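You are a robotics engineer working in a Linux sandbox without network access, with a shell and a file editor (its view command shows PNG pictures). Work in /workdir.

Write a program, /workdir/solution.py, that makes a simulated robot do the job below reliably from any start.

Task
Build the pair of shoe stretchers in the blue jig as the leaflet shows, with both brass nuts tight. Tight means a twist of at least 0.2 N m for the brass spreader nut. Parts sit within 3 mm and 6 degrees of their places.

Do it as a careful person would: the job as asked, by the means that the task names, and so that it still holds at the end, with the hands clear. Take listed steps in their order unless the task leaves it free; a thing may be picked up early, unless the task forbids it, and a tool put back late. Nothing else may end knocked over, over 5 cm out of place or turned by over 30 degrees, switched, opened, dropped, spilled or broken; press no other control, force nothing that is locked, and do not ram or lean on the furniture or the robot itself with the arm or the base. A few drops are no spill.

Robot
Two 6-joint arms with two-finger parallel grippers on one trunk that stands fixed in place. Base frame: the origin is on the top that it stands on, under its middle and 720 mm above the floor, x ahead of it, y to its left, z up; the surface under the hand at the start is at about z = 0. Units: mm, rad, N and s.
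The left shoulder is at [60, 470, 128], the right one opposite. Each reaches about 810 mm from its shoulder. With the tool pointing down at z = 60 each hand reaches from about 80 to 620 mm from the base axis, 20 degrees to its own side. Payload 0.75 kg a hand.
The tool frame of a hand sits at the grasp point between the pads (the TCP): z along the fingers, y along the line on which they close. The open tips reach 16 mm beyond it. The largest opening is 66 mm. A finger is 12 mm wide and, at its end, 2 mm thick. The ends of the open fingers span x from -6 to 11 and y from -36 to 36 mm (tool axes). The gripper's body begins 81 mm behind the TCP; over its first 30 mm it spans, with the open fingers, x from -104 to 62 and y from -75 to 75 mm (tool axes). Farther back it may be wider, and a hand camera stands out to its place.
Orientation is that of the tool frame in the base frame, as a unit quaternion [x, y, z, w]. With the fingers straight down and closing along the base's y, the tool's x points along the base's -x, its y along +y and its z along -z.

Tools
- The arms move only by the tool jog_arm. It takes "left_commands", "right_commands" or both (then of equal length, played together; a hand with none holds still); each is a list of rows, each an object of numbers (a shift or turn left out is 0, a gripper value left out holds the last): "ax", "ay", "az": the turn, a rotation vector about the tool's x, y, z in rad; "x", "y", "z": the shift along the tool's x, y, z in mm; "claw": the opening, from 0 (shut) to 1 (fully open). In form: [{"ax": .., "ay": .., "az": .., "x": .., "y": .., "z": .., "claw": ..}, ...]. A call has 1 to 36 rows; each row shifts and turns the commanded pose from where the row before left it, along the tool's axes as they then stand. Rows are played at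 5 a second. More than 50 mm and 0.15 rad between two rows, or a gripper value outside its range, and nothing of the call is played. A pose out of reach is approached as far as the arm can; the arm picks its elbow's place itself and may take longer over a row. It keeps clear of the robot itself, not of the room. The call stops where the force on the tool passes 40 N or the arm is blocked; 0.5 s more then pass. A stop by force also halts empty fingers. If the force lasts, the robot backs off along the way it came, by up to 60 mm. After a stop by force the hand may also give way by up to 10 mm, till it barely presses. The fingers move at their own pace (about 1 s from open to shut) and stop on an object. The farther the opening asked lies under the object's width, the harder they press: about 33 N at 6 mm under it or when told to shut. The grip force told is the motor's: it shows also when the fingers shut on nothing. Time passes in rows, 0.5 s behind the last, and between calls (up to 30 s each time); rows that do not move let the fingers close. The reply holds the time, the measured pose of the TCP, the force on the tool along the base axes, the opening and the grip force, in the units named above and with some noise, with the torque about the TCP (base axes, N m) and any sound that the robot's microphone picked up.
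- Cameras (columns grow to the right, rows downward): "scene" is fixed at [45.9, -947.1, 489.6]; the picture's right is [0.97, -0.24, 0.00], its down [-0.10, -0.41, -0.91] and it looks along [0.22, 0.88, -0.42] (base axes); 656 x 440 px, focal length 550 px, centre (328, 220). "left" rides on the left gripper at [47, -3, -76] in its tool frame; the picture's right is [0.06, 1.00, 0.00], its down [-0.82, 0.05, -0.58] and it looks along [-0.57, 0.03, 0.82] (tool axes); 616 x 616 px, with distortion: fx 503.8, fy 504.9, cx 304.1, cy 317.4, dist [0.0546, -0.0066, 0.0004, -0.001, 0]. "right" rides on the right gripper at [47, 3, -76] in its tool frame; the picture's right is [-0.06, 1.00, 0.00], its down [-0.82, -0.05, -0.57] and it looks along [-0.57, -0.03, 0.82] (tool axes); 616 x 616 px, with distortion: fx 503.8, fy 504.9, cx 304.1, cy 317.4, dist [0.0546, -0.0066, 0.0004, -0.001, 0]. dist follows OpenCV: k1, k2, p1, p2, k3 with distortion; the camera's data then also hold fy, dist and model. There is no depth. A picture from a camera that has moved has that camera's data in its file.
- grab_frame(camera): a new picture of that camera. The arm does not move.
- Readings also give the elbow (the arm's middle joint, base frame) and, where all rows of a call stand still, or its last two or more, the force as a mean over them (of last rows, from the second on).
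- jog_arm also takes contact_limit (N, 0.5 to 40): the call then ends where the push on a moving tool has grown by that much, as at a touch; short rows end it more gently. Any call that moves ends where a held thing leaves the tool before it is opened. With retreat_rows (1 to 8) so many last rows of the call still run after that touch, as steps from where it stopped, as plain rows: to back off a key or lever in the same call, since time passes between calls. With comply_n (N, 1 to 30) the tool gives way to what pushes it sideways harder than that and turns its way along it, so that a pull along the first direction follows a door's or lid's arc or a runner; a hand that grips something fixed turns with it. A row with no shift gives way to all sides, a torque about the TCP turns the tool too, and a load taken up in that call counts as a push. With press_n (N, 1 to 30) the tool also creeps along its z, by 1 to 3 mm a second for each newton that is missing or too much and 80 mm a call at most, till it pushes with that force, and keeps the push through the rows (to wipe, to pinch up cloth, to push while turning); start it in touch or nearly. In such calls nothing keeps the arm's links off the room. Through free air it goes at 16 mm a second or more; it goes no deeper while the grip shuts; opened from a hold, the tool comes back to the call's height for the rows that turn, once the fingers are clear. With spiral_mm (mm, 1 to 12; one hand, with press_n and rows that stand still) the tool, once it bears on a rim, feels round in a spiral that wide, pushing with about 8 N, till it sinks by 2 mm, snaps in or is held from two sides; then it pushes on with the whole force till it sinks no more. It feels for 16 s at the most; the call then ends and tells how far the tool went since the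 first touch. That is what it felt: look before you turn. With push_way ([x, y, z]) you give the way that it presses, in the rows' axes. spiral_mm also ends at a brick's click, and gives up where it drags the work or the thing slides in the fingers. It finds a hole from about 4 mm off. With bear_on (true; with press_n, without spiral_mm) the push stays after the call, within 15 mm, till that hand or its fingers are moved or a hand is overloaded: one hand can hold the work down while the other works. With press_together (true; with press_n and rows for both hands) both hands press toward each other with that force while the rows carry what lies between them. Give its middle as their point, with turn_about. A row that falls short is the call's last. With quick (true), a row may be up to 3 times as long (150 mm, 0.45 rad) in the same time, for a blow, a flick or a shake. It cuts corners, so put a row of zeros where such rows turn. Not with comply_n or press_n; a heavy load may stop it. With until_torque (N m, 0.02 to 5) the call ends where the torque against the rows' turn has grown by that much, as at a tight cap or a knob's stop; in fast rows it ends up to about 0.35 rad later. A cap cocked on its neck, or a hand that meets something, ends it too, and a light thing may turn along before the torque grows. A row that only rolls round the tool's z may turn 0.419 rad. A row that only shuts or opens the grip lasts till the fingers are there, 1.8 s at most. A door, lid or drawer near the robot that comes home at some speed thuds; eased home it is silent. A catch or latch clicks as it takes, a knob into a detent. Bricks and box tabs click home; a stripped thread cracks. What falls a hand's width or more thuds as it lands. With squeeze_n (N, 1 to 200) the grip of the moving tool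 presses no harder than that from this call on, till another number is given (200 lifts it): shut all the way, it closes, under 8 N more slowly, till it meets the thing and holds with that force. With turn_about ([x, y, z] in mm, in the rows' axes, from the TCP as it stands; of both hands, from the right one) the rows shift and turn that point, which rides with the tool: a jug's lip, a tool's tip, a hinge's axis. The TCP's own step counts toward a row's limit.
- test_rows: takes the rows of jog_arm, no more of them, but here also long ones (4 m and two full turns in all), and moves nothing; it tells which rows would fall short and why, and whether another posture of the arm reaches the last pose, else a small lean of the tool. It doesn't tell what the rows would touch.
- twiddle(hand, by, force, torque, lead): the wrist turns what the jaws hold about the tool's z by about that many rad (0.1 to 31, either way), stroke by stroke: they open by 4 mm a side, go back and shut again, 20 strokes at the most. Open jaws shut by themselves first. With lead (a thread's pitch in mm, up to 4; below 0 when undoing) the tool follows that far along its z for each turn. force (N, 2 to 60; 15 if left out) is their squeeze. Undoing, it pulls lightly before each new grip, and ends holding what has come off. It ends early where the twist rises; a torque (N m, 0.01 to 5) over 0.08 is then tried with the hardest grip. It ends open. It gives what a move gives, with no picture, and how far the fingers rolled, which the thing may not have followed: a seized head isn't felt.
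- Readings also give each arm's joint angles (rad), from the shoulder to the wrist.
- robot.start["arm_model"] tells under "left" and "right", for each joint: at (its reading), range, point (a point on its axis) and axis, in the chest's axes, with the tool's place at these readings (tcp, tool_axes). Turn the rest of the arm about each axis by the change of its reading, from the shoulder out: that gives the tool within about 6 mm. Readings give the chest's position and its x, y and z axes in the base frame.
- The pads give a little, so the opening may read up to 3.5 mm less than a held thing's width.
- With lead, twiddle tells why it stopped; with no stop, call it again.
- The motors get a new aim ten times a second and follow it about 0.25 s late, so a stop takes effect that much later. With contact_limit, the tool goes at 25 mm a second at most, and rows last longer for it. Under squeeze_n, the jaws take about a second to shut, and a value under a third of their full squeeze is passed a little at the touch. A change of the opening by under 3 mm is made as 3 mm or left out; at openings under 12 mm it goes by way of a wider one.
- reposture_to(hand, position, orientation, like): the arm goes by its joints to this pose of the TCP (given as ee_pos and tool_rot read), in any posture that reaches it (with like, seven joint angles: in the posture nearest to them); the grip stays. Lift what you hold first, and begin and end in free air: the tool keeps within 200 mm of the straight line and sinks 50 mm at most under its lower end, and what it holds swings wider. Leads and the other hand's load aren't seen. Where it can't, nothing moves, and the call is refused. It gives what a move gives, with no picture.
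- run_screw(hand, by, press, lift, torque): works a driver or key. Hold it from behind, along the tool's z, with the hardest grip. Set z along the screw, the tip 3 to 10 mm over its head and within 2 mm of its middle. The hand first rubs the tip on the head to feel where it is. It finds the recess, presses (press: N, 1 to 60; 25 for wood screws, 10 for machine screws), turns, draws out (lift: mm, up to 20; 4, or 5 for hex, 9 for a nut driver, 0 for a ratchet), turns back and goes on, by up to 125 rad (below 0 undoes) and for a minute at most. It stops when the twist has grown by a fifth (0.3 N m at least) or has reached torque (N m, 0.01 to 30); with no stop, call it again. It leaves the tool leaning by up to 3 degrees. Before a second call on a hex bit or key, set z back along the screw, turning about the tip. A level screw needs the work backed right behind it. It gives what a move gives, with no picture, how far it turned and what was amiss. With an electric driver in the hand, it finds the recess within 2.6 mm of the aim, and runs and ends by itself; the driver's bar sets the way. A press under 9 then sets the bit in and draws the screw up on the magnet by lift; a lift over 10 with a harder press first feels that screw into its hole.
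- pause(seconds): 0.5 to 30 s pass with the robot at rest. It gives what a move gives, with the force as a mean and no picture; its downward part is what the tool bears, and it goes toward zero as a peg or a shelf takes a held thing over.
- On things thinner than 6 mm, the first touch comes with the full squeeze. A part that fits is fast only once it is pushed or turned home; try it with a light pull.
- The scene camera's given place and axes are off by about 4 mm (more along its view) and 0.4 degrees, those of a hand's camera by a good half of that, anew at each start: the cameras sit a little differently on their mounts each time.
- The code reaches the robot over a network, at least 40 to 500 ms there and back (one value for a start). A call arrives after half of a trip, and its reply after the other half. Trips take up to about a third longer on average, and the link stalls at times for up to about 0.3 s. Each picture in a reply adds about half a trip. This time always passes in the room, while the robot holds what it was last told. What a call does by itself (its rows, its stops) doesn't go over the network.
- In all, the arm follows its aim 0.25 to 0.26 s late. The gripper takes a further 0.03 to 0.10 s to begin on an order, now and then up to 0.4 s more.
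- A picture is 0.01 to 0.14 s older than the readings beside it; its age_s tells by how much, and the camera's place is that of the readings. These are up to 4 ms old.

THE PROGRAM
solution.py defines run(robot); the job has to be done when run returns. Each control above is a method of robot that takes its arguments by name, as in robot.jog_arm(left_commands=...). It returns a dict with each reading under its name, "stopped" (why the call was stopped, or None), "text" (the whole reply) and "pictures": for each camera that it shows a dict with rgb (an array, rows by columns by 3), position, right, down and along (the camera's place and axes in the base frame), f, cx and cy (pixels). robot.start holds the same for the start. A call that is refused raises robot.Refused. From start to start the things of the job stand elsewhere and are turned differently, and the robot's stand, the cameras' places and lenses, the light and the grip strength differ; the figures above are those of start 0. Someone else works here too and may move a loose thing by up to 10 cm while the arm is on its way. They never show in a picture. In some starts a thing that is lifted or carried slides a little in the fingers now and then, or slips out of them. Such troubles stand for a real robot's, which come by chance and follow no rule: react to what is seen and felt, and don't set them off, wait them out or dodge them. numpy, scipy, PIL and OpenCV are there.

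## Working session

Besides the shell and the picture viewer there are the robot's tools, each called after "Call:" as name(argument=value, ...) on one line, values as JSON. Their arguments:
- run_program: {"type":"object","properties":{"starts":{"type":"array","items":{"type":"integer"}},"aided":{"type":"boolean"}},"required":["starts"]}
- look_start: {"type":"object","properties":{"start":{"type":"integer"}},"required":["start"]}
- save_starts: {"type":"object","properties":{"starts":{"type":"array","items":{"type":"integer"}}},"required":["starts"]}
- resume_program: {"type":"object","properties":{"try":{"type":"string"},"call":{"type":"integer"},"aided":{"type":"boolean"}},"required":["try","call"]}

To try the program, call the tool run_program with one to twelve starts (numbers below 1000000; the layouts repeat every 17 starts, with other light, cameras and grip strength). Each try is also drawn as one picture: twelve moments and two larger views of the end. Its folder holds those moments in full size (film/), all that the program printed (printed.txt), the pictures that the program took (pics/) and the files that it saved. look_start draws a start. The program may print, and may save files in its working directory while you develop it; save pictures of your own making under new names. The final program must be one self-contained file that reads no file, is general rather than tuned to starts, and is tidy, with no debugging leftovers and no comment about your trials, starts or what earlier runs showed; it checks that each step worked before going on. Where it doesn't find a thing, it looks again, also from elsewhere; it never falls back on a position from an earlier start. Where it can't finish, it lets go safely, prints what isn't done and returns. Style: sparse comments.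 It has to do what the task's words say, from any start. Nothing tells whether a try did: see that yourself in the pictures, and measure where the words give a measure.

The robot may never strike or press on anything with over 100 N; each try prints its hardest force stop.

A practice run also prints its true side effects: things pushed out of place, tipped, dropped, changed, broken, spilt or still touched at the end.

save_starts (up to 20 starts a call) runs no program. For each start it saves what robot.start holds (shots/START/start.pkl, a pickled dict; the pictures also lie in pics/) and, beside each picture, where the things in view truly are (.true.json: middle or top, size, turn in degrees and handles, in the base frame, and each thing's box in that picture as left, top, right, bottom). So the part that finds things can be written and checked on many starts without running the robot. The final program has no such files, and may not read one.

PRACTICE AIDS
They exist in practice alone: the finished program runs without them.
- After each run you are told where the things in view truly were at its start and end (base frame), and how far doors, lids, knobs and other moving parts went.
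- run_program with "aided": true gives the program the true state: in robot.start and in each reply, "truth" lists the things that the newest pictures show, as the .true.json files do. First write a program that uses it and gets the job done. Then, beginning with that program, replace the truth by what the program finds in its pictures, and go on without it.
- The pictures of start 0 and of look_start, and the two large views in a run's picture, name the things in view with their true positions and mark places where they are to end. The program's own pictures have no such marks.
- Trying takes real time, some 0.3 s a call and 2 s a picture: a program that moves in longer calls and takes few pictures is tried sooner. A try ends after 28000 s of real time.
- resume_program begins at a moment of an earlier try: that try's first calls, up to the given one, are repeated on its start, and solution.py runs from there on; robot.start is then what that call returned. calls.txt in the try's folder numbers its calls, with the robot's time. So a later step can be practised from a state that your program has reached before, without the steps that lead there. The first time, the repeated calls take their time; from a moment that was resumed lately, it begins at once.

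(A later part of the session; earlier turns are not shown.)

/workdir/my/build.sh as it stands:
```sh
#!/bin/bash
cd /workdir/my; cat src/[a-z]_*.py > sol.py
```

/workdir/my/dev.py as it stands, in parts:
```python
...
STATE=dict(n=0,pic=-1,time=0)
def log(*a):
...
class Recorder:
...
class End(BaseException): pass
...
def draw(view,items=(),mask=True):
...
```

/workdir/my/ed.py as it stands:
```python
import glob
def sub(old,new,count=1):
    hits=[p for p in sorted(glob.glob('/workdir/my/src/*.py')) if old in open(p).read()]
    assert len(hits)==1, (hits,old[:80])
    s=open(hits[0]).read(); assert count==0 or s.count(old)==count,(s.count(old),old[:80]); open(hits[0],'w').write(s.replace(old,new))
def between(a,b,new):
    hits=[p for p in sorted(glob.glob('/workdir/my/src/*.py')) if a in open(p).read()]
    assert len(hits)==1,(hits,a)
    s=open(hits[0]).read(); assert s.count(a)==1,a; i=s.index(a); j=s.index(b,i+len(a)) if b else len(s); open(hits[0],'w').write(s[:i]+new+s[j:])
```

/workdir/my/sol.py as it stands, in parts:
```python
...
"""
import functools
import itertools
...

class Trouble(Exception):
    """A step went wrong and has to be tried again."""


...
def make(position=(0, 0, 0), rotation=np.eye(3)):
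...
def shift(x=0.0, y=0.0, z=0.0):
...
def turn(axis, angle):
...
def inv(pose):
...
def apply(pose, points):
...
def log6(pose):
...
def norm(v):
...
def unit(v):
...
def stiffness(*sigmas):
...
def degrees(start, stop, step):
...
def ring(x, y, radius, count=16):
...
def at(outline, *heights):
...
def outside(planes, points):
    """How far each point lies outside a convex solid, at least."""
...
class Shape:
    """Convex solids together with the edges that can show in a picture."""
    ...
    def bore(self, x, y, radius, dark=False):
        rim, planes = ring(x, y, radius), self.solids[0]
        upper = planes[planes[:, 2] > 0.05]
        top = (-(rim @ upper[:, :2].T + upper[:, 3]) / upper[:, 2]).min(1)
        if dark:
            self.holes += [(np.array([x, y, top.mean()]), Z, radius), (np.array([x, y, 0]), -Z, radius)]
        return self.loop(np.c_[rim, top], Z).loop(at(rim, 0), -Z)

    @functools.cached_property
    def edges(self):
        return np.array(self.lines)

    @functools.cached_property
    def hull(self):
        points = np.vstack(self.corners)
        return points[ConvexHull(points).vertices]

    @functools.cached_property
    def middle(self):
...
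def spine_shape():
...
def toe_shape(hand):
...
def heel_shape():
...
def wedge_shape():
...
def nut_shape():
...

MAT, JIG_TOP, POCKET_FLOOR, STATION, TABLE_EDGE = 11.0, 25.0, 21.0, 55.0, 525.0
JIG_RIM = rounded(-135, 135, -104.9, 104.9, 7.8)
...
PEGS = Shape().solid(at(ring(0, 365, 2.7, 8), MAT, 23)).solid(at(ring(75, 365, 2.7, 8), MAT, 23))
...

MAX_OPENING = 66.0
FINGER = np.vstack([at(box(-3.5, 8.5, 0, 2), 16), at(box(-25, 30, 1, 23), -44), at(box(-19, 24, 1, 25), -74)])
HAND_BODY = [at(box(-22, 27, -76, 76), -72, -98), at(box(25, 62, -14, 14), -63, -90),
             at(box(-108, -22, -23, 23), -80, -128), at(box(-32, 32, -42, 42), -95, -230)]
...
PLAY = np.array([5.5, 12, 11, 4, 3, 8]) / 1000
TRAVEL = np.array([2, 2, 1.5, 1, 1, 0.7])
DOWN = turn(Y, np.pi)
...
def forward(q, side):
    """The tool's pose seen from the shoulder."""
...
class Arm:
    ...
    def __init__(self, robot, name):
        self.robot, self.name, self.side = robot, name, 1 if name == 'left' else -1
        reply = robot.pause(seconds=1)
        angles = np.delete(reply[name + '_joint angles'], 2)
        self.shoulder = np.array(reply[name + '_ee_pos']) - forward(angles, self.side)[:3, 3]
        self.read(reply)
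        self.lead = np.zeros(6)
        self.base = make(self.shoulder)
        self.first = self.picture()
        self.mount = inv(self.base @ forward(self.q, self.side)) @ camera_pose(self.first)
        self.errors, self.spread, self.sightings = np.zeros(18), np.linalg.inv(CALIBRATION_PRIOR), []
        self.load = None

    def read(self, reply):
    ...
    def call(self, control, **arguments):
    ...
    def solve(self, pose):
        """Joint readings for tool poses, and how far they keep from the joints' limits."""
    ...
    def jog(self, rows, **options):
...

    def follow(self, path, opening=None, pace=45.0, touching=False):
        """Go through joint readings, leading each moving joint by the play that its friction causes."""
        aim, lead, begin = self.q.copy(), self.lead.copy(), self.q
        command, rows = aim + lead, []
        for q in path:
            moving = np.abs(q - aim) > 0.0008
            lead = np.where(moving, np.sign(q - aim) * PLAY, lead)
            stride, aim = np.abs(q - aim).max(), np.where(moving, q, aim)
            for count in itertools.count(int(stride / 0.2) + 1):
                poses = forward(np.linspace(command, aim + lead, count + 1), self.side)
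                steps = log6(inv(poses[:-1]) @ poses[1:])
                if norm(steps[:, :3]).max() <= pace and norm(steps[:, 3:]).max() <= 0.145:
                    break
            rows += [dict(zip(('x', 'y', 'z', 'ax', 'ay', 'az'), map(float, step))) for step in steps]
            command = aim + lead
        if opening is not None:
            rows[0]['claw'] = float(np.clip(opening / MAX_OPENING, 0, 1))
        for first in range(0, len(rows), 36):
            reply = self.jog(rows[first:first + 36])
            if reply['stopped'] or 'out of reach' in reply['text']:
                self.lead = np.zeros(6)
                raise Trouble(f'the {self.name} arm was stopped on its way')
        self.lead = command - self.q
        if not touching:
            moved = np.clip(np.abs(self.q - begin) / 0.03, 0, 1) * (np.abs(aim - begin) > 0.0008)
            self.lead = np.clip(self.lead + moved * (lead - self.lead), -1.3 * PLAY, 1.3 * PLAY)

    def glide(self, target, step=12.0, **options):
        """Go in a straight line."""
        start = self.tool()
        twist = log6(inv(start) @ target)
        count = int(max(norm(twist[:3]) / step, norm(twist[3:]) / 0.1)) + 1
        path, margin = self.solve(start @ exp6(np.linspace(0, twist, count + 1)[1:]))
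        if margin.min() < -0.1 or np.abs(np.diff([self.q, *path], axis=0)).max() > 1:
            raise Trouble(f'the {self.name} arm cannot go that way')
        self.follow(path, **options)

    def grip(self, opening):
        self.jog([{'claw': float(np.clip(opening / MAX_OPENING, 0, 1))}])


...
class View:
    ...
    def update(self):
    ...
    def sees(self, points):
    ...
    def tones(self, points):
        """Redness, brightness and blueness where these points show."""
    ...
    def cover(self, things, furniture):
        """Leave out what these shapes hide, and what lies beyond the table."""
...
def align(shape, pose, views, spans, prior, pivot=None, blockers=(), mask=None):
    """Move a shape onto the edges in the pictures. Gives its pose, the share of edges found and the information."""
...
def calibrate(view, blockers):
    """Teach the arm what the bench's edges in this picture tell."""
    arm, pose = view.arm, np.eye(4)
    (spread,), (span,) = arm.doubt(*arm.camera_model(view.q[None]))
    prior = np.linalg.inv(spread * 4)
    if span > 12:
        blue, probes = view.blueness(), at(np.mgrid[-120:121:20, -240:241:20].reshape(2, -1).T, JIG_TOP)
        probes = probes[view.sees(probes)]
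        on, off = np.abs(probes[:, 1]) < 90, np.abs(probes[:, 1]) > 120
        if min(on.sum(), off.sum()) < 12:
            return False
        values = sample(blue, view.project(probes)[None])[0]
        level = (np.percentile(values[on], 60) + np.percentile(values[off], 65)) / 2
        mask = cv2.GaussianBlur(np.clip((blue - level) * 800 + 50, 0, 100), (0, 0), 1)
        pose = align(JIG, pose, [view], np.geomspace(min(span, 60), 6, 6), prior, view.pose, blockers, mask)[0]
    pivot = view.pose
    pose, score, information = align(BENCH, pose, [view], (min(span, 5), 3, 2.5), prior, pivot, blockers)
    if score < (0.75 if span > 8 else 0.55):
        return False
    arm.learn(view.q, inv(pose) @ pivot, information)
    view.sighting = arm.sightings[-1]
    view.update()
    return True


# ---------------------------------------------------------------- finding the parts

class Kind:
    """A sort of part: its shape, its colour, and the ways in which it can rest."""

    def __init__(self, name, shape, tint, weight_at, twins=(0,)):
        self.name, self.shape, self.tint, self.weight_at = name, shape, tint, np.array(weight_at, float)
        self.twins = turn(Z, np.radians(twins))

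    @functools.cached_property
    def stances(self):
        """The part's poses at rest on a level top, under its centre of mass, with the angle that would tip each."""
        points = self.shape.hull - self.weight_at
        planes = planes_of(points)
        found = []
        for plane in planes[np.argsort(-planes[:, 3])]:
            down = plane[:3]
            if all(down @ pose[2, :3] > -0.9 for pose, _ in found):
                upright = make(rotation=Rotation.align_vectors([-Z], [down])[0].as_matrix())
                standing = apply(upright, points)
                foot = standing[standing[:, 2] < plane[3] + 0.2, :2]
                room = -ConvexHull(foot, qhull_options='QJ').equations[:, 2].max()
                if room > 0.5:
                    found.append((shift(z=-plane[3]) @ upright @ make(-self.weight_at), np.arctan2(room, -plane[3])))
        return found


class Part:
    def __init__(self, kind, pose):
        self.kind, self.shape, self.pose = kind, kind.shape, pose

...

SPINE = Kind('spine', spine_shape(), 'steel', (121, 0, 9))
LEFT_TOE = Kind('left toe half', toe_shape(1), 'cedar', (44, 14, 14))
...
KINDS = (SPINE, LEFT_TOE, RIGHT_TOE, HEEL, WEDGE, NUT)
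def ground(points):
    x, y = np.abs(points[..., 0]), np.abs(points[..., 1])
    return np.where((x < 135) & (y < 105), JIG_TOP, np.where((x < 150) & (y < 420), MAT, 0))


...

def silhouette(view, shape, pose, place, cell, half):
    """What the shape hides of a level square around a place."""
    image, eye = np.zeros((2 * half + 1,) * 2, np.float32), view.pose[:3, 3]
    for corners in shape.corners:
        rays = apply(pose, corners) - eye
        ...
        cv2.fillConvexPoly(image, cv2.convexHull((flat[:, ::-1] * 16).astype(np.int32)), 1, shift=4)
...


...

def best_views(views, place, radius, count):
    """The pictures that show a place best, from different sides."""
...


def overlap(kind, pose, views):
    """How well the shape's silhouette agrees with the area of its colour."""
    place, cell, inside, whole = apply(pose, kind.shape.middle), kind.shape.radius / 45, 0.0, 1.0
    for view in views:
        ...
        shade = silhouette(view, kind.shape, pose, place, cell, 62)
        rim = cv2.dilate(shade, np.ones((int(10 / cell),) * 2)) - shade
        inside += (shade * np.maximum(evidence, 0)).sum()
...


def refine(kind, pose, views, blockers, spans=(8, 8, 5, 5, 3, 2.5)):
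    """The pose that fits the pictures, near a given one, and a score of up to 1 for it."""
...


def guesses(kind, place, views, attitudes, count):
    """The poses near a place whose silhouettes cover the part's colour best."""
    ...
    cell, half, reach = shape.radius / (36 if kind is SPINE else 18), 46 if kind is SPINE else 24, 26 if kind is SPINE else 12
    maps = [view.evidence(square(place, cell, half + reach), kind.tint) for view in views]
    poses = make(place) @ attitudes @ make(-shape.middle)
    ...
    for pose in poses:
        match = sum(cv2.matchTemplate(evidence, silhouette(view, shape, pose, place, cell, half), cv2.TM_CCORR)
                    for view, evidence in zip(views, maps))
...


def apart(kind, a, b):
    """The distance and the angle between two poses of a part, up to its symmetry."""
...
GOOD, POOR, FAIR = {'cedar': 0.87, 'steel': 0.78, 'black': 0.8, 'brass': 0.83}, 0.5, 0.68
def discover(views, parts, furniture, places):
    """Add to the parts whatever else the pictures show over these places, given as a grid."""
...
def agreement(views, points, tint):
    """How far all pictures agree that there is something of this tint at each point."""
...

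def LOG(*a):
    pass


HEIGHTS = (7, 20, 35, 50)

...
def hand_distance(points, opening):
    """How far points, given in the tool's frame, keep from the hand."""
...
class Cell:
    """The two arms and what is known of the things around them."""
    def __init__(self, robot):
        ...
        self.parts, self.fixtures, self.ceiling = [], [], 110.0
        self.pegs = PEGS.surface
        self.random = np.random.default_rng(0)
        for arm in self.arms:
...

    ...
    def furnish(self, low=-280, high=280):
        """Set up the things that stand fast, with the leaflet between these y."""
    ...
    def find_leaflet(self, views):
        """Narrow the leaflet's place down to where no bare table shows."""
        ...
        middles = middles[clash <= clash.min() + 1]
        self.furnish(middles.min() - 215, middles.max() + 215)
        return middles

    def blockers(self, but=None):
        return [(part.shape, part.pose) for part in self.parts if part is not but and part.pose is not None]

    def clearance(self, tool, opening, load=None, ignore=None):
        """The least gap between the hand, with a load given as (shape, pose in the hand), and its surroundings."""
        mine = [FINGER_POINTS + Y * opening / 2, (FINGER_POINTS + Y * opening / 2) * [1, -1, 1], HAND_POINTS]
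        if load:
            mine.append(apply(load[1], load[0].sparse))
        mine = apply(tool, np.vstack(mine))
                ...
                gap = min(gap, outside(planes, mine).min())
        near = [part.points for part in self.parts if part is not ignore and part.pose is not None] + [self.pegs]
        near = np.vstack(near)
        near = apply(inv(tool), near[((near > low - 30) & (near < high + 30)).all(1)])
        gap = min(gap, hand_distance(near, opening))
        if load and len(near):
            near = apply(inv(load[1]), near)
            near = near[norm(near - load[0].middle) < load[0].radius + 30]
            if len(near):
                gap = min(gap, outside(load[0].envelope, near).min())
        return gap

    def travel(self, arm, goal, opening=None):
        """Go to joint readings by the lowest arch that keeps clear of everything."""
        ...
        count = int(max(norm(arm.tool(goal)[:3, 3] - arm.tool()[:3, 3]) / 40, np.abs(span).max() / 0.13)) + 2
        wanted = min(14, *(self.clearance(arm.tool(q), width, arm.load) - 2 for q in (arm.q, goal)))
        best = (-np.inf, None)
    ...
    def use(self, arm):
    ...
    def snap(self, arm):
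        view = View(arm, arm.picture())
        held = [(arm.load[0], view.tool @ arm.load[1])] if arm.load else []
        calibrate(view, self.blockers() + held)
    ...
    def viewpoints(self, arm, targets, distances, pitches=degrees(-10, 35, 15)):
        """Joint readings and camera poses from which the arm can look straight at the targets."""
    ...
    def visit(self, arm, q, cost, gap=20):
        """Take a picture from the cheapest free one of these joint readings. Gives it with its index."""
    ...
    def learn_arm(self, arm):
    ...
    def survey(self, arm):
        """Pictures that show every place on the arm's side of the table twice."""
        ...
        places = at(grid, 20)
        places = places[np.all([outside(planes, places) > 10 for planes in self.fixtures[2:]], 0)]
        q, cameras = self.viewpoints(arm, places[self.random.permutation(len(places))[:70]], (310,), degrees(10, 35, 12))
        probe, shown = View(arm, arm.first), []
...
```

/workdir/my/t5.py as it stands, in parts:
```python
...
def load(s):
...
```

```bash
cd /workdir/my
python - <<'EOF'
from ed import *
# ---- kinds with grips
between("class Kind:","    @functools.cached_property\n    def stances",'''class Kind:
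    """A sort of part. Its holds are (closing axis, width, depths of the fingertips, {place: how little it is liked})."""

    def __init__(self, name, shape, tint, weight_at, seat, entry, holds, twins=np.eye(4)[None]):
        self.name, self.shape, self.tint, self.weight_at = name, shape, tint, np.array(weight_at, float)
        self.seat, self.entry, self.holds, self.twins = seat, entry, holds, twins

    @functools.cached_property
    def grips(self):
        """Poses of the tool in the part's frame, with their widths and costs."""
        found = []
        for axis, width, depths, places in self.holds:
            along = X if axis[2] else -Z
            frame = make(rotation=np.column_stack([np.cross(axis, along), axis, along]))
            for (place, cost), depth, angle, flip in itertools.product(places.items(), depths, degrees(0, 345, 15), (0, np.pi)):
                grip = (make(place) @ frame @ turn(Y, angle) @ turn(Z, flip)
                        @ shift(0 if self is NUT else -PAD_MIDDLE, 0, depth - FINGERTIP))
                if hand_distance(apply(inv(grip), self.shape.surface), width) > -0.7:
                    found.append((grip, width, cost + 0.15 * (max(depths) - depth)))
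        return tuple(map(np.array, zip(*found)))

''')
between("SPINE = Kind(","KINDS =",'''def toe_kind(name, hand):
    return Kind(name, toe_shape(hand), 'cedar', (44, 14 * hand, 14), shift(140, 10 * hand, 4), 26.3, [
        (Y, 32.8, (0, 3, 6), {(x, 16.4 * hand, 12): abs(x - 32) / 25 for x in (14, 18, 22, 32, 42, 52)}),
        (Z, 33.4, (0, 4), {(x, 9 * hand, 16.7): 0.5 for x in (14, 28, 42)})])


SPINE = Kind('spine', spine_shape(), 'steel', (121, 0, 9), shift(-118.3, 0, POCKET_FLOOR), JIG_TOP - POCKET_FLOOR, [
    (Y, 23.8, (5, 8), {(x, 0, 15): (120 - x) / 10 for x in (104, 108, 112, 116, 120)})])
LEFT_TOE, RIGHT_TOE = toe_kind('left toe half', 1), toe_kind('right toe half', -1)
HEEL = Kind('heel block', heel_shape(), 'cedar', (-25, 0, 20), shift(50.1, 0, 4), 26.3, [
    (Y, 44.4, (2, 6), {(x, 0, z): abs(x + 22) / 20 + (z - 14) / 30 for x in (-12, -22, -30) for z in (14, 22)}),
    (X, 54.8, (2, 6), {(-27.4, 0, z): 1.5 for z in (14, 22)}),
    (Z, 42.0, (5,), {(x, y, 21): 0.5 for x in (-12, -24, -34) for y in (-8, 0, 8)})])
WEDGE = Kind('wedge', wedge_shape(), 'black', (0, 0, 16.8), shift(170, 0, 19.2), 37.6, [
    (X, 30.0, (3, 7), {(0, 0, 10): 0.2, (0, 0, 16): 0, (0, 0, 22): 0.3}),
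    (Y, 39.8, (0, 2, 5), {(x, 0, 22.5): 0.4 for x in (-5, 0, 5)})], turn(Z, degrees(0, 180, 180)))
NUT = Kind('nut', nut_shape(), 'brass', (0, 0, 6), shift(170, 0, 46.1), 10.7, [
    (axis, 25.6, (1.5, 3), {(0, 0, 5.95): 0}) for axis in np.pad(ring(0, 0, 1, 12)[:6], ((0, 0), (0, 1)))],
    np.concatenate([turn(Z, degrees(0, 15, 15)) @ flip for flip in (np.eye(4), shift(z=11.9) @ turn(X, np.pi))]))
''')
sub("MAX_OPENING = 66.0","MAX_OPENING, FINGERTIP, PAD_MIDDLE = 66.0, 16.0, 2.5")
sub("MAT, JIG_TOP, POCKET_FLOOR, STATION, TABLE_EDGE = 11.0, 25.0, 21.0, 55.0, 525.0","TABLE, MAT, JIG_TOP, POCKET_FLOOR, STATION, TABLE_EDGE = 0.7, 11.0, 25.0, 21.0, 55.0, 525.0")
sub("np.where((x < 150) & (y < 420), MAT, 0))","np.where((x < 150) & (y < 420), MAT, TABLE))")
sub("self.kind, self.shape, self.pose = kind, kind.shape, pose","self.kind, self.shape, self.pose, self.station = kind, kind.shape, pose, None")
# ---- silhouettes on any plane
between("def silhouette(","def best_views(",'''def silhouette(view, shape, pose, screen, cell, half):
    """What the shape hides of a square that lies in the xy plane of a screen's frame."""
    image, back = np.zeros((2 * half + 1,) * 2, np.float32), inv(screen)
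    eye = apply(back, view.pose[:3, 3])
    for corners in shape.corners:
        rays = apply(back @ pose, corners) - eye
        flat = (eye[:2] - rays[:, :2] * eye[2] / np.minimum(rays[:, 2:], -1)) / cell + half
        cv2.fillConvexPoly(image, cv2.convexHull((flat[:, ::-1] * 16).astype(np.int32)), 1, shift=4)
    return image


def square(screen, cell, half):
    return apply(screen, np.dstack([*np.mgrid[-half:half + 1, -half:half + 1] * cell, np.zeros((2 * half + 1,) * 2)]))


''')
between("    place, cell, inside, whole =","        rim = cv2.dilate(shade",'''    cell, inside, whole = kind.shape.radius / 45, 0.0, 1.0
    for view in views:
        screen = make(apply(pose, kind.shape.middle), view.pose[:3, :3]) @ DOWN
        evidence = view.evidence(square(screen, cell, 62), kind.tint)
        shade = silhouette(view, kind.shape, pose, screen, cell, 62)
''')
sub("view.evidence(square(place, cell, half + reach), kind.tint)","view.evidence(square(make(place), cell, half + reach), kind.tint)")
sub("silhouette(view, shape, pose, place, cell, half), cv2.TM_CCORR)","silhouette(view, shape, pose, make(place), cell, half), cv2.TM_CCORR)")
between("def refine(","def guesses(",'''LOOSE, LEVEL = stiffness(8, 8, 5, 0.2, 0.2, 0.3), stiffness(8, 8, 0.1, 0.003, 0.003, 0.3)


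def refine(kind, pose, views, blockers, prior=LOOSE, spans=(8, 8, 5, 5, 3, 2.5), pivot=None):
    """The pose that fits the pictures, near a given one, and a score of up to 1 for it."""
    if kind is SPINE and prior is LOOSE:
        pose, spans = align(kind.shape, pose, views, spans[:-2], LEVEL, blockers=blockers)[0], spans[-3:]
    pose, share, _ = align(kind.shape, pose, views, spans, prior, pivot, blockers)
    return pose, (share + overlap(kind, pose, views)) / 2


''')
# ---- the mat's colour
sub("        self.load = None\n","        self.load, self.mat_tones, self.mat = None, [], np.zeros(3, np.float32)\n")
sub("""    view.update()
    return True
""","""    view.update()
    probes = at(np.mgrid[-130:131:30, 125:400:30].reshape(2, -1).T * [1, arm.side], MAT)
    if view.sees(probes).any():
        arm.mat_tones.append(view.tones(probes[None])[0, view.sees(probes)])
        arm.mat = np.median(np.vstack(arm.mat_tones), 0)
    return True
""")
# ---- follow: learn from the last stretch of each joint
between("    def follow(self","    def glide(",'''    def follow(self, path, opening=None, pace=45.0, touching=False):
        """Go through joint readings, leading each moving joint by the play that its friction causes."""
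        aim, lead, run = self.q.copy(), self.lead.copy(), np.zeros(6)
        command, rows = aim + lead, []
        for q in path:
            move = np.where(np.abs(q - aim) > 0.0008, q - aim, 0)
            lead, run = np.where(move, np.sign(move) * PLAY, lead), np.where(move * run < 0, 0, run) + move
            aim = aim + move
            for count in itertools.count(int(np.abs(move).max() / 0.2) + 1):
                poses = forward(np.linspace(command, aim + lead, count + 1), self.side)
                steps = log6(inv(poses[:-1]) @ poses[1:])
                if norm(steps[:, :3]).max() <= pace and norm(steps[:, 3:]).max() <= 0.145:
                    break
            rows += [dict(zip(('x', 'y', 'z', 'ax', 'ay', 'az'), map(float, step))) for step in steps]
            command = aim + lead
        if opening is not None:
            rows[0]['claw'] = float(np.clip(opening / MAX_OPENING, 0, 1))
        for first in range(0, len(rows), 36):
            reply = self.jog(rows[first:first + 36])
            if reply['stopped'] or 'out of reach' in reply['text']:
                self.lead = np.zeros(6)
                raise Trouble(f'the {self.name} arm was stopped on its way')
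        self.lead = command - self.q
        if not touching:
            self.lead = np.clip(self.lead + np.clip(np.abs(run) / 0.015, 0, 1) * (lead - self.lead), -PLAY, PLAY)

''')
sub('''    def grip(self, opening):''','''    def settle(self, target, up, points, tolerance, opening=None, tries=5):
        """Come down onto a pose, again and again till these points of the tool's frame are where they should be."""
        path = self.solve(make(np.linspace(18, 0, 7)[:, None] * up) @ target)[0]
        for _ in range(tries):
            self.follow(path, opening)
            miss = apply(self.tool(), points) - apply(target, points)
            LOG('settle', (self.q - path[-1]) * 1000, miss.ravel())
            if norm(miss * [1, 1, 0.4]).max() < tolerance:
                break

    def grip(self, opening):''')
between("    def blockers(self","    def clearance(",'''    def others(self, but=None):
        return [part for part in self.parts if part is not but]

    def blockers(self, but=None):
        return [(part.shape, part.pose) for part in self.others(but)]

''')
sub("""        near = [part.points for part in self.parts if part is not ignore and part.pose is not None] + [self.pegs]
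        near = np.vstack(near)
""","""        near = np.vstack([PEGS.surface] + [part.points for part in self.others(ignore)
                                           if (np.abs(part.place - (low + high) / 2) < (high - low) / 2 + part.shape.radius + 30).all()])
""")
sub("        self.pegs = PEGS.surface\n","")
sub("        if load:\n            mine.append(apply(load[1], load[0].sparse))","        if load:\n            mine.append(apply(load.pose, load.shape.sparse))")
sub("""            near = apply(inv(load[1]), near)
            near = near[norm(near - load[0].middle) < load[0].radius + 30]
            if len(near):
                gap = min(gap, outside(load[0].envelope, near).min())""","""            near = apply(inv(load.pose), near)
            near = near[norm(near - load.shape.middle) < load.shape.radius + 30]
            if len(near):
                gap = min(gap, outside(load.shape.envelope, near).min())""")
sub("with a load given as (shape, pose in the hand), and","with a load whose pose is given in the tool's frame, and")
sub("held = [(arm.load[0], view.tool @ arm.load[1])] if arm.load else []","held = [(arm.load.shape, view.tool @ arm.load.pose)] if arm.load else []")
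sub("wanted = min(14, *(self.clearance","wanted = min(16 if arm.load else 28, *(self.clearance")
sub("""        places = places[np.all([outside(planes, places) > 10 for planes in self.fixtures[2:]], 0)]
""","""        blocked = np.array([outside(planes, places) < 10 for planes in self.furniture.solids])
        places = places[~blocked.any(0) | (places[:, 0] > 150) & (np.abs(places[:, 1]) > 170)]
""")
sub("""        self.furnish(middles.min() - 215, middles.max() + 215)
        return middles
""","""        self.furnish(middles.min() - 215, middles.max() + 215)
""")
sub("def LOG(*a):\n    pass\n\n\n","")
sub('''class Trouble(Exception):''','''def LOG(*a):
    pass


class Trouble(Exception):''')
EOF
cat > src/g_plan.py <<'EOF'
# ---------------------------------------------------------------- choosing grips

REGRIP = 6.0


def way_in(tool):
    """The direction nearest to straight up along which the fingers can leave a part."""
    return unit(Z - tool[2, 1] * tool[:3, 1])


def grip_room(cell, part, pose, grip, width):
    """The gap that the fingers have on their way to a grip, and the opening that gives it."""
    tool, options = pose @ grip, []
    tools = make(np.outer((0, 8, 20, 45), way_in(tool))) @ tool
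    own = apply(inv(tools) @ pose, part.shape.surface).reshape(-1, 3)
    for opening in np.minimum(width + np.array([6, 10, 18]), MAX_OPENING):
        inner = hand_distance(own, opening)
        gap = min(inner, *(cell.clearance(t, opening, ignore=part) for t in tools))
        options.append((gap + 0.1 * inner, gap, opening))
        if gap < inner - 0.5 and gap < options[0][1] - 0.3 or gap < 0 < inner:
            break
    return max(options)[1:]


def strain(cell, poses, grips, widths):
    """For each pose of a part, arm and grip, how awkward the arm's posture is."""
    cost = np.full((len(poses), 2, len(grips)), np.inf, np.float32)
    upward = np.einsum('nj,gjk->ngk', poses[:, 2, :3], grips[:, :3, :3])
    n, g = np.nonzero((upward[..., 2] < -0.55) & (np.abs(upward[..., 1]) < 0.62))
    tools = poses[n] @ grips[g]
    lowest = (tools[:, 2, :3] @ np.vstack([FINGER, FINGER * [1, -1, 1], *HAND_BODY]).T).min(1) + tools[:, 2, 3]
    fine = lowest > ground(poses[n, :3, 3]).clip(max=MAT) - 11
    n, g, tools = n[fine], g[fine], tools[fine]
    for a, arm in enumerate(cell.arms):
        margin = np.minimum(arm.solve(tools)[1], arm.solve(shift(z=60) @ tools)[1] + 0.05)
        cost[n, a, g] = np.where(margin > 0.05, 2 * np.arccos(-tools[:, 2, 2].clip(-1, 1)) ** 2
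                                 + 40 * np.maximum(0.3 - margin, 0) ** 2, np.inf)
    return cost


def rests(cell, part):
    """Poses in which the part could be put down on level, free ground, with a cost for each."""
    origin, cell_size = np.array([-320, -500]), 4
    places = np.moveaxis(np.mgrid[-320:165:cell_size, -500:501:cell_size], 0, -1).astype(float)
    level = ground(places)
    points = np.dstack([places, level + 5])
    free = (cv2.morphologyEx(level, cv2.MORPH_GRADIENT, np.ones((3, 3))) == 0) & (level < JIG_TOP)
    for planes in cell.furniture.solids:
        free &= outside(planes, points) > 0
    cells = ((np.vstack([PEGS.surface] + [other.points for other in cell.others(part)])[:, :2] - origin) / cell_size).round()
    free[tuple(np.clip(cells, 0, np.array(free.shape) - 1).astype(int).T)] = False
    space = cv2.distanceTransform(np.pad(free[1:-1, 1:-1], 1).astype(np.uint8), cv2.DIST_L2, 5) * cell_size
    worth, spots = np.minimum(space, 80), []
    for y in (0, 0, 0, 220, 220, -220, -220):
        best = np.unravel_index((worth - 0.25 * np.abs(places[..., 1] - y)).argmax(), space.shape)
        spots.append([*places[best], level[best]])
        worth = np.where(norm(places - places[best]) < 60, -100, worth)
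    stances = np.array([pose for pose, tipping in part.kind.stances if tipping > 0.3])
    yaws = turn(Z, degrees(0, 15, 15) if part.kind is NUT else degrees(0, 330, 30))
    poses = (make(spots)[:, None, None] @ yaws[:, None] @ stances).reshape(-1, 4, 4)
    cells = ((apply(poses, part.shape.sparse)[..., :2] - origin) / cell_size).round()
    cells = np.clip(cells, 0, np.array(free.shape) - 1).astype(int)
    room = space[cells[..., 0], cells[..., 1]].min(1)
    cost = np.maximum(35 - room, 0) / 15 + norm(poses[:, :2, 3] - part.place[:2]) / 1000
    return poses[room > 8], cost[room > 8]


def plan(cell, part, goals, holder=None):
    """The cheapest chain of picks and put-downs that takes a part to one of the goals.

    Gives its cost and its first move: the arm, the grip with its width, the opening before the pick, the pose to
    put the part in (None for a goal) and the opening after that.
    """
    grips, widths, dislike = part.kind.grips
    if holder:
        grips, widths, dislike = np.r_[inv(holder.load.pose)[None], grips], np.r_[holder.width, widths], np.r_[0, dislike]
    spare, spare_cost = rests(cell, part)
    poses = np.concatenate([part.pose[None], goals, spare])
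    first = 1 + len(goals)
    cost = strain(cell, poses, grips, widths) + dislike.astype(np.float32)
    if holder:
        cost[0] = np.inf
        cost[0, cell.arms.index(holder), 0] = 0
    if part.kind is NUT:
        off_axis = np.maximum(norm(apply(inv(grips), part.shape.middle[None])[:, 0, :2]) / 2.5, norm(grips[:, :2, 2]) / 0.1)
        cost[1:first, :, off_axis > 1] = np.inf
    openings = {(0, 0): None} if holder else {}
    while True:
        best, onward = cost[1:first].min(0), np.zeros(cost.shape[1:], int) - 1
        layers = []
        for _ in range(4):
            layers.append((best, onward))
            via = (cost[first:] + best).reshape(len(spare), -1)
            through = cost[first:] + (via.min(1, initial=np.inf) + spare_cost + REGRIP).astype(np.float32)[:, None, None]
            if (cost[0] + best).min() < through.min(initial=np.inf) + cost[0].min():
                break
            better = through.min(0, initial=np.inf) < best
            best, onward = np.where(better, through.min(0), best), np.where(better, through.argmin(0), -1)
        total, chain, node = (cost[0] + layers[-1][0]).min(), [], 0
        if not np.isfinite(total):
            raise Trouble(f'no grip takes the {part.kind.name} to its place')
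        while node == 0 or node >= first:
            best, onward = layers.pop()
            a, g = np.unravel_index((cost[node] + best).argmin(), best.shape)
            while onward[a, g] < 0 and layers:
                onward = layers.pop()[1]
            chain.append((node, a, g))
            node = first + onward[a, g] if onward[a, g] >= 0 else 1 + cost[1:first, a, g].argmin()
            chain.append((node, a, g))
        unchecked = {(node, g) for node, _, g in chain} - set(openings)
        if not unchecked:
            (_, a, g), (node, _, _) = chain[:2]
            LOG('plan', part.kind.name, round(float(total), 1), len(openings), [(int(n), int(a), int(g)) for n, a, g in chain])
            return Move(total, cell.arms[a], grips[g], widths[g], openings[0, g], poses[node], node < first, openings[node, g])
        for node, g in unchecked:
            gap, openings[node, g] = grip_room(cell, part, poses[node], grips[g], widths[g])
            cost[node, :, g] += 0.25 * max(5 - gap, 0) ** 2 if gap > (0 if holder and g == 0 else 1.2) else np.inf


Move = collections.namedtuple('Move', 'cost arm grip width before pose final after')


EOF
sed -i 's/^import functools/import collections\nimport functools/' src/a_geometry.py; ./build.sh
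cat > t8.py <<'EOF'
import sys,pickle
from t5 import *
import sol
K={k.name:k for k in KINDS}
t=time.process_time(); print([len(k.grips[0]) for k in KINDS],time.process_time()-t)
for s in map(int,sys.argv[1:]):
    cell,views=load(s); cell.furnish(); cell.ceiling=TABLE
    cell.parts=[Part(K[n],p) for n,p in pickle.load(open(f'parts{s}.pkl','rb'))]
    L=[]; sol.LOG=lambda *a:L.append(a); print('==',s)
    for kind in KINDS:
      for side in (1,-1):
        goal=shift(y=side*STATION)@SPINE.seat@(np.eye(4) if kind is SPINE else kind.seat)
        c=[p for p in cell.parts if p.kind is kind and not p.station]
        if not c: continue
        part=max(c,key=lambda p:p.place[1]*side); t=time.process_time()
        try:
            m=plan(cell,part,goal@kind.twins); tilt=lambda T:round(np.degrees(np.arccos(-T[2,2].clip(-1,1))))
            print(kind.name[:7],side,part.place.round(),tilt(DOWN@part.pose),L[-1][2:4],''.join('LR'[a] for n,a,g in L[-1][4][::2]),'tilts',tilt(part.pose@m.grip),tilt(m.pose@m.grip),'pad',apply(m.grip,np.array([2.5,0,16])).round(),round(m.before-m.width),round(m.after-m.width),'' if m.final else m.pose[:3,3].round(),round(time.process_time()-t,1))
        except Trouble as e: print(e,part.place,round(time.process_time()-t,1))
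        part.pose=goal; part.station=side
EOF
python t8.py 5 10
```

```text
[182, 1097, 1097, 1200, 720, 576] 1.43100534
== 5
spine 1 [ -5. 270.  39.] 0 (0.9, 14) L tilts 0 0 pad [120.   0.  10.] 18 18  0.2
spine -1 [ -5. 175.  40.] 0 (2.5, 12) L tilts 30 30 pad [122.   0.  11.] 18 18  0.2
left to 1 [  59. -234.   29.] 1 (9.8, 297) RL tilts 1 0 pad [32. 16.  6.] 18 18 [-222.  -27.    1.] 2.8
left to -1 [  24. -483.   18.] 90 (24.3, 284) RRR tilts 45 45 pad [28.  9. 17.] 18 18 [-226. -294.    1.] 2.4
right t 1 [  59. -167.   28.] 0 (3.7, 100) R tilts 15 15 pad [ 15. -16.   9.] 18 10  1.2
right t -1 [  59. -302.   29.] 1 (2.8, 170) R tilts 15 15 pad [ 50. -16.   6.] 18 10  1.3
heel bl 1 [ -92. -161.   33.] 0 (0.1, 2) R tilts 0 0 pad [-22.   0.   8.] 18 18  0.3
heel bl -1 [-127. -381.   33.] 0 (0.0, 2) R tilts 0 0 pad [-22.   0.   8.] 18 18  0.3
wedge 1 [117. 461.  16.] 90 (7.2, 36) L tilts 45 45 pad [-5.  0. 22.] 18 18  0.5
nut 1 [-147.  432.   12.] 151 (9.0, 225) LL tilts 21 15 pad [-1. -2.  7.] 10 18 [-240.  220.   13.] 1.2
nut -1 [-136. -243.   18.] 0 (0.3, 16) R tilts 0 0 pad [-1. -2.  3.] 18 18  0.2
== 10
spine 1 [ 54. 275.  40.] 0 (0.9, 14) L tilts 0 0 pad [120.   0.  10.] 18 18  0.2
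spine -1 [ -5. 175.  40.] 0 (2.3, 24) L tilts 15 15 pad [121.   0.  10.] 18 18  0.3
left to 1 [  59. -234.   28.] 0 (8.4, 223) RL tilts 0 0 pad [32. 16.  6.] 18 18 [-218. -108.    1.] 2.2
left to -1 [  -7. -461.   18.] 0 (3.6, 144) R tilts 15 15 pad [15. 16.  9.] 10 18  1.4
right t 1 [  59. -167.   28.] 0 (3.5, 108) R tilts 15 15 pad [ 15. -16.   9.] 18 10  1.3
right t -1 [  60. -302.   28.] 0 (2.4, 128) R tilts 15 15 pad [ 50. -16.   6.] 18 10  1.2
heel bl 1 [ -60. -187.   33.] 0 (0.0, 2) R tilts 0 0 pad [-22.   0.   8.] 18 18  0.3
heel bl -1 [ -96. -351.   33.] 0 (0.0, 2) R tilts 0 0 pad [-22.   0.   8.] 18 18  0.3
wedge 1 [ 22. 441.  14.] 54 (2.9, 72) L tilts 39 15 pad [ 0.  1. 19.] 18 10  0.9
wedge -1 [ -6. 379.  25.] 1 (3.4, 82) L tilts 30 30 pad [ 0. -2. 19.] 18 10  1.0
nut 1 [-72. 414.  18.] 0 (0.4, 23) L tilts 0 0 pad [0. 2. 3.] 18 18  0.3
nut -1 [-195. -332.    7.] 0 (0.7, 37) R tilts 0 0 pad [2. 0. 4.] 18 18  0.3
```

```bash
cd /workdir/my && cat > src/h_job.py <<'EOF'
# ---------------------------------------------------------------- the job

STEPS = [(kind, station) for kind in KINDS for station in (1, -1)]
IN_HAND, ON_PINS = stiffness(3, 0.7, 3, 0.03, 0.15, 0.03), stiffness(1.5, 1.5, 6, 0.04, 0.04, 0.04)
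IN_POCKET = stiffness(0.7, 0.7, 0.05, 0.001, 0.001, 0.005)


def grid_around(place, half_x, half_y):
    cells = np.moveaxis(np.mgrid[-half_x:half_x + 1:4.0, -half_y:half_y + 1:4.0], 0, -1) + place[:2]
    return np.dstack([cells, ground(cells)])


class Job(Cell):
    def __init__(self, robot):
        super().__init__(robot)
        self.tight = set()

    def seated(self, kind, station):
        return next((part for part in self.parts if part.kind is kind and part.station == station), None)

    def goal(self, kind, station):
        return (shift(y=station * STATION) if kind is SPINE else self.seated(SPINE, station).pose) @ kind.seat

    def undone(self):
        return [(kind, station) for kind, station in STEPS
                if not self.seated(kind, station) or kind is NUT and station not in self.tight]

    def sits(self, part, station):
        kind, goal = part.kind, self.goal(part.kind, station)
        off = part.place - apply(goal, kind.shape.middle)
        angle = apart(kind, part.pose, goal)[1]
        if kind is NUT:
            return norm(off[:2]) < 2.5 and -2.5 < off[2] < kind.entry + 1 and angle < 0.15
        rise = off[2] + norm(part.pose[2, :2] * np.ptp(kind.shape.hull, axis=0)[:2]) / 2
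        return norm(off[:2]) < 2.5 and off[2] > -2.5 and rise < (2 if kind is SPINE else 2.8) and angle < 0.09

    def take_stock(self):
        for kind, station in STEPS:
            for part in self.parts:
                if part.kind is kind and not self.seated(kind, station) and (kind is SPINE or self.seated(SPINE, station)):
                    if self.sits(part, station):
                        part.station = station

    # looking

    def refit(self, part, views, prior, spans=(8, 5, 3, 2.5)):
        blockers = self.blockers(part) + [(arm.load.shape, view.tool @ arm.load.pose) for arm in self.arms
                                          for view in views[:1] if arm.load and view.arm is arm]
        for view in views:
            view.cover(blockers, self.furniture)
        return refine(part.kind, part.pose, views, blockers, prior, spans)

    def review(self, views, places):
        """Bring the list of parts up to date with new pictures."""
        for view in views:
            view.update()
        for part in [part for part in self.parts if not part.station]:
            for view in views:
                view.cover(self.blockers(part), self.furniture)
            if len(best_views(views, part.place, 0.8 * part.shape.radius, 2)) == 2:
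                pose, score = self.refit(part, best_views(views, part.place, 0.8 * part.shape.radius, 4), LOOSE)
                LOG('review', part.kind.name, part.place, round(score, 2))
                if score > GOOD[part.kind.tint] - 0.03:
                    part.pose = pose
                else:
                    self.parts.remove(part)
        discover(views, self.parts, self.furniture, places)
        self.take_stock()

    def look_round(self, place, distance, count=3):
        """Pictures of a place from several sides."""
        arm = self.arms[int(place[1] < 0)]
        q, cameras = self.viewpoints(arm, [place], (distance, distance + 40), degrees(-10, 40, 10))
        ways, views = unit(cameras[:, :3, 3] - place), []
        cost = 0.02 * norm(cameras[:, :3, 3] - place) + 15 * np.maximum(0.85 - ways[:, 2], 0)
        for _ in range(count):
            view, i = self.visit(arm, q, cost + 0.7 * norm((q - arm.q) * TRAVEL))
            cost = cost + 12 * np.maximum(0.65 - norm(ways - ways[i]), 0)
            views.append(view)
        return views

    def examine(self, place):
        """Find out what lies at a place, and look wider if a part has gone from there."""
        count = len(self.parts)
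        for distance, reach in ((220, 100), (330, 180)):
            self.review(self.look_round(place, distance), grid_around(place, reach, reach))
            if len(self.parts) >= count:
                break
        for part in self.parts:
            part.examined |= norm(part.place - place) < 30

    def search(self):
        views = [view for arm in self.arms[::-1] for view in self.survey(arm)]
        self.find_leaflet(views)
        self.review(views, grid_around(np.array([-20, 0]), 280, 520))
        self.ceiling = TABLE
        LOG('found', [(p.kind.name, p.place.round().tolist()) for p in self.parts])

    def cluttered(self, view, place, reach, held=()):
        """Whether the picture shows something unknown near a place."""
        view.cover(self.blockers() + list(held), self.furniture)
        places = grid_around(place, reach, reach) + 8 * Z
        return max(agreement([view], places, tint).max() for tint in ('cedar', 'steel', 'black', 'brass')) > 0.55

    def look_at_load(self, arm):
        """A picture from which the pose of the part in the hand is measured anew."""
        part, view = arm.load, self.snap(arm)
        view.cover((), Shape())
        pivot, best = view.tool @ shift(PAD_MIDDLE, 0, 10), (0.0, None)
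        slips = [(0, 0, 0)] + list(itertools.product((0, -6, 6), (0, 6), (0, -0.25, 0.25)))[1:]
        for x, z, angle in slips:
            start = pivot @ shift(x, 0, z) @ turn(Y, angle) @ inv(pivot) @ view.tool @ part.pose
            pose, score = refine(part.kind, start, [view], (), IN_HAND, (14, 9, 6, 4, 3), pivot)
            best = max(best, (score, inv(view.tool) @ pose), key=lambda option: option[0])
            if best[0] > 0.72:
                break
        LOG('load', round(best[0], 2), (x, z, angle), log6(best[1] @ inv(part.pose)) * [1, 1, 1, 57, 57, 57], arm.opening)
        if best[0] < 0.5:
            raise Trouble(f'the {part.kind.name} is not to be seen in the hand')
        part.pose = best[1]
        return view

    # handling

    def pick(self, part, move):
        arm, up = move.arm, way_in(part.pose @ move.grip)
        self.use(arm)
        self.travel(arm, arm.solve(make(65 * up) @ part.pose @ move.grip)[0], MAX_OPENING)
        view = self.snap(arm)
        pose, score = self.refit(part, [view], LEVEL)
        distance, angle = apart(part.kind, pose, part.pose)
        LOG('confirm', part.kind.name, round(score, 2), round(distance, 1), round(angle * 57, 1), part.examined)
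        if score < (0.55 if part.examined else FAIR) or distance > 5 or angle > 0.12:
            return self.examine(part.place)
        part.pose = pose
        if not part.examined and self.cluttered(view, apply(pose, move.grip[:3, 3]), 48):
            LOG('cluttered')
            return self.examine(part.place)
        slack = arm.tool(view.q) @ inv(view.tool)
        target, tips = slack @ part.pose @ move.grip, np.array([[PAD_MIDDLE, 0, FINGERTIP]])
        height = np.clip(part.points[:, 2].max() - apply(target, tips)[0, 2] + 3, 10, 30)
        arm.glide(make((height + 18) * up) @ target, opening=move.before)
        arm.settle(make(height * up) @ target, up, tips, 1.2)
        arm.glide(target, 3)
        LOG('at grip', apply(arm.tool(), tips) - apply(target, tips))
        arm.grip(0)
        self.parts.remove(part)
        LOG('gripped', arm.opening, move.width)
        place, part.pose = part.place, inv(arm.tool()) @ slack @ part.pose
        part.pose[1, 3] -= (part.pose @ move.grip)[1, 3]
        arm.load, arm.width, part.examined, part.station = part, move.width, False, None
        if not -5 < arm.opening - move.width < 2.5:
            raise Trouble(f'the grip on the {part.kind.name} has failed')
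        arm.glide(shift(z=part.kind.entry + 8 if abs(place[1]) < 105 else 26) @ arm.tool(), 5)
        self.look_at_load(arm)

    def let_go(self, arm, opening):
        """Open the hand, draw it straight back and look."""
        part = arm.load
        arm.grip(opening)
        part.pose, arm.load = arm.tool() @ part.pose, None
        self.parts.append(part)
        arm.glide(make(55 * way_in(arm.tool())) @ arm.tool(), 7)
        arm.grip(MAX_OPENING)
        return part, self.snap(arm)

    def put_down(self, arm, move):
        part = arm.load
        self.travel(arm, arm.solve(shift(z=30) @ move.pose @ inv(part.pose))[0])
        view = self.look_at_load(arm)
        target = arm.tool(view.q) @ inv(view.tool) @ move.pose @ inv(part.pose)
        arm.settle(shift(z=6) @ target, Z, apply(part.pose, part.shape.middle[None]), 1.5, tries=2)
        arm.glide(target, 2, touching=True)
        LOG('put', (arm.tool() @ inv(target))[:3, :3].diagonal(), arm.tool()[:3, 3] - target[:3, 3])
        part, view = self.let_go(arm, move.after)
        part.pose = move.pose
        pose, score = self.refit(part, [view], LEVEL)
        LOG('rests', round(score, 2), apart(part.kind, pose, part.pose))
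        if score > FAIR:
            part.pose = pose
        else:
            self.examine(part.place)

    def insert(self, arm, station, move):
        part, kind = arm.load, arm.load.kind
        twin, hover = inv(self.goal(kind, station)) @ move.pose, kind.entry + 3
        marks = np.array([hole for hole, _, _ in kind.shape.holes[1::2]] or
                         ([(10, 0, 0), (196, 0, 0)] if kind is SPINE else [apply(inv(twin), np.zeros(3))]), float)
        self.travel(arm, arm.solve(shift(z=hover + 22) @ move.pose @ inv(part.pose))[0])
        for attempt in range(4):
            view = self.look_at_load(arm)
            if kind is not SPINE:
                spine = self.seated(SPINE, station)
                pose, score = self.refit(spine, [view], IN_POCKET, (6, 4, 3))
                LOG('spine', round(score, 2), log6(inv(spine.pose @ shift(170)) @ pose @ shift(170)) * [1, 1, 1, 57, 57, 57])
                spine.pose = pose if score > 0.5 else spine.pose
            goal = self.goal(kind, station) @ twin
            miss = apply(view.tool @ part.pose, marks) - apply(shift(z=hover) @ goal, marks)
            target = arm.tool(view.q) @ inv(view.tool) @ goal @ inv(part.pose)
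            LOG('miss', miss.ravel(), 'slack', arm.tool(view.q)[:3, 3] - view.tool[:3, 3])
            if norm(miss * [1, 1, 0.2]).max() < (0.6 if kind in (WEDGE, NUT) else 0.9) or attempt == 3:
                break
            arm.settle(shift(z=hover) @ target, Z, apply(part.pose, marks), 0.5)
        if kind is NUT:
            arm.glide(shift(z=kind.entry - 3) @ target, 2, touching=True)
            LOG('down', arm.tool()[:3, 3] - target[:3, 3])
            return self.tighten(arm, station)
        for height in sorted({max(kind.entry - 9, -1), -1}, reverse=True):
            path = arm.solve(make(np.arange(height, arm.tool()[2, 3] - target[2, 3] - 1, 3)[::-1, None] * Z) @ target)[0]
            arm.follow(path, touching=True)
            LOG('down', height, arm.tool()[:3, 3] - target[:3, 3])
            if arm.tool()[2, 3] - target[2, 3] > height + 5:
                arm.glide(shift(z=hover + 20) @ target, 5)
                LOG('BLOCKED')
                return
        part, view = self.let_go(arm, move.after)
        part.pose = goal
        part.pose, score = self.refit(part, [view], ON_PINS)
        LOG('SET', kind.name, station, round(score, 2), log6(inv(goal) @ part.pose) * [1, 1, 1, 57, 57, 57])
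        if score > 0.6 and self.sits(part, station):
            part.station = station
        else:
            self.examine(part.place)

    def tighten(self, arm, station):
        for _ in range(5):
            before = arm.tool()
            reply = arm.call('twiddle', hand=arm.name, by=31, force=15, torque=0.35, lead=1)
            LOG('twiddle', arm.tool()[:3, 3] - before[:3, 3], reply['stopped'], reply['text'])
            if reply['stopped']:
                break
        arm.lead = np.zeros(6)
        part, view = self.let_go(arm, 45)
        part.pose = self.goal(NUT, station)
        part.pose, score = self.refit(part, [view], ON_PINS, (20, 12, 8, 5, 3))
        LOG('NUT', score, log6(inv(self.goal(NUT, station)) @ part.pose))
        part.station = station
        self.tight.add(station)

    def advance(self, kind, station):
        goals = self.goal(kind, station) @ kind.twins
        for arm in self.arms:
            if arm.load:
                move = plan(self, arm.load, goals, arm)
                return self.insert(arm, station, move) if move.final else self.put_down(arm, move)
        options = []
        for part in [part for part in self.parts if part.kind is kind and not part.station]:
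            try:
                options.append((part, plan(self, part, goals)))
            except Trouble as trouble:
                LOG(trouble)
        if not options:
            return self.search()
        self.pick(*min(options, key=lambda option: option[1].cost - station * option[0].place[1] / 100))

    def recover(self):
        """Get the hands clear after a step has gone wrong, and find what they have let go of."""
        for arm in self.arms:
            if arm.load:
                part = self.let_go(arm, min(arm.width + 14, MAX_OPENING))[0]
                self.examine(np.r_[part.place[:2], 25])

    def prepare(self):
        for arm in self.arms:
            self.learn_arm(arm)
        self.furnish()
        self.search()

    def work(self):
        for _ in range(90):
            if not self.undone():
                break
            try:
                self.advance(*self.undone()[0])
            except Trouble as trouble:
                LOG('TROUBLE', trouble)
                self.recover()
        for arm in self.arms:
            self.use(arm)


def run(robot):
    job = Job(robot)
    job.prepare()
    job.work()
EOF
python - <<'EOF'
from ed import *
sub("self.kind, self.shape, self.pose, self.station = kind, kind.shape, pose, None","self.kind, self.shape, self.pose, self.station, self.examined = kind, kind.shape, pose, None, False")
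sub("""    openings = {(0, 0): None} if holder else {}
""","""    cost[1:first] += 4 * np.maximum(np.arccos(-(goals[:, None] @ grips)[..., 2, 2].clip(-1, 1)) - 0.3, 0)[:, None]
    openings = {(0, 0): None} if holder else {}
""")
EOF
./build.sh
cat > devrun.py <<'EOF'
import sys; sys.path.insert(0,'/workdir/my')
from dev import *
import sol
from sol import *
LIMIT=dict(t=1500,trouble=4)
def hook():
    n=[0]
    def lg(*a):
        log(*a)
        if a[0] in('TROUBLE','BLOCKED'):
            n[0]+=1
            if n[0]>=LIMIT['trouble']: raise End('too many troubles')
        if STATE['time']>LIMIT['t']: raise End('time')
    sol.LOG=lg
    os.makedirs('ov',exist_ok=True)
    snap=Cell.snap
    def s2(self,arm):
        flush(); v=snap(self,arm); last[:]=[self,v,STATE['pic'],[]]
        return v
    last=[]
    def flush():
        if last and last[3]:
            im=draw(last[1],last[3][-3:]); cv2.imwrite(f'ov/{last[2]}.jpg',im)
        last[:]=[]
    rf=sol.refine
    def r2(kind,pose,views,*a,**k):
        out=rf(kind,pose,views,*a,**k)
        if last and len(views)==1 and views[0] is last[1]:
            last[3][:]=[i for i in last[3] if i[0] is not kind.shape]+[(kind.shape,out[0])]
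        return out
    sol.refine=r2; Cell.snap=s2
    return flush
def run(robot,**limit):
    LIMIT.update(limit)
    robot=Recorder(robot) if not isinstance(robot,Player) else robot
    flush=hook()
    try: sol.run(robot)
    except End as e: log('END',e); print('END',e)
    except Exception: log(traceback.format_exc()); print(traceback.format_exc()[-600:])
    flush(); log('cpu',time.process_time())
EOF
cat > ../solution.py <<'EOF'
import sys; sys.path.insert(0,'/workdir/my')
import devrun
def run(robot): devrun.run(robot,t=1300,trouble=5)
EOF
python -c "import sol"
```

```text
(no output)
```

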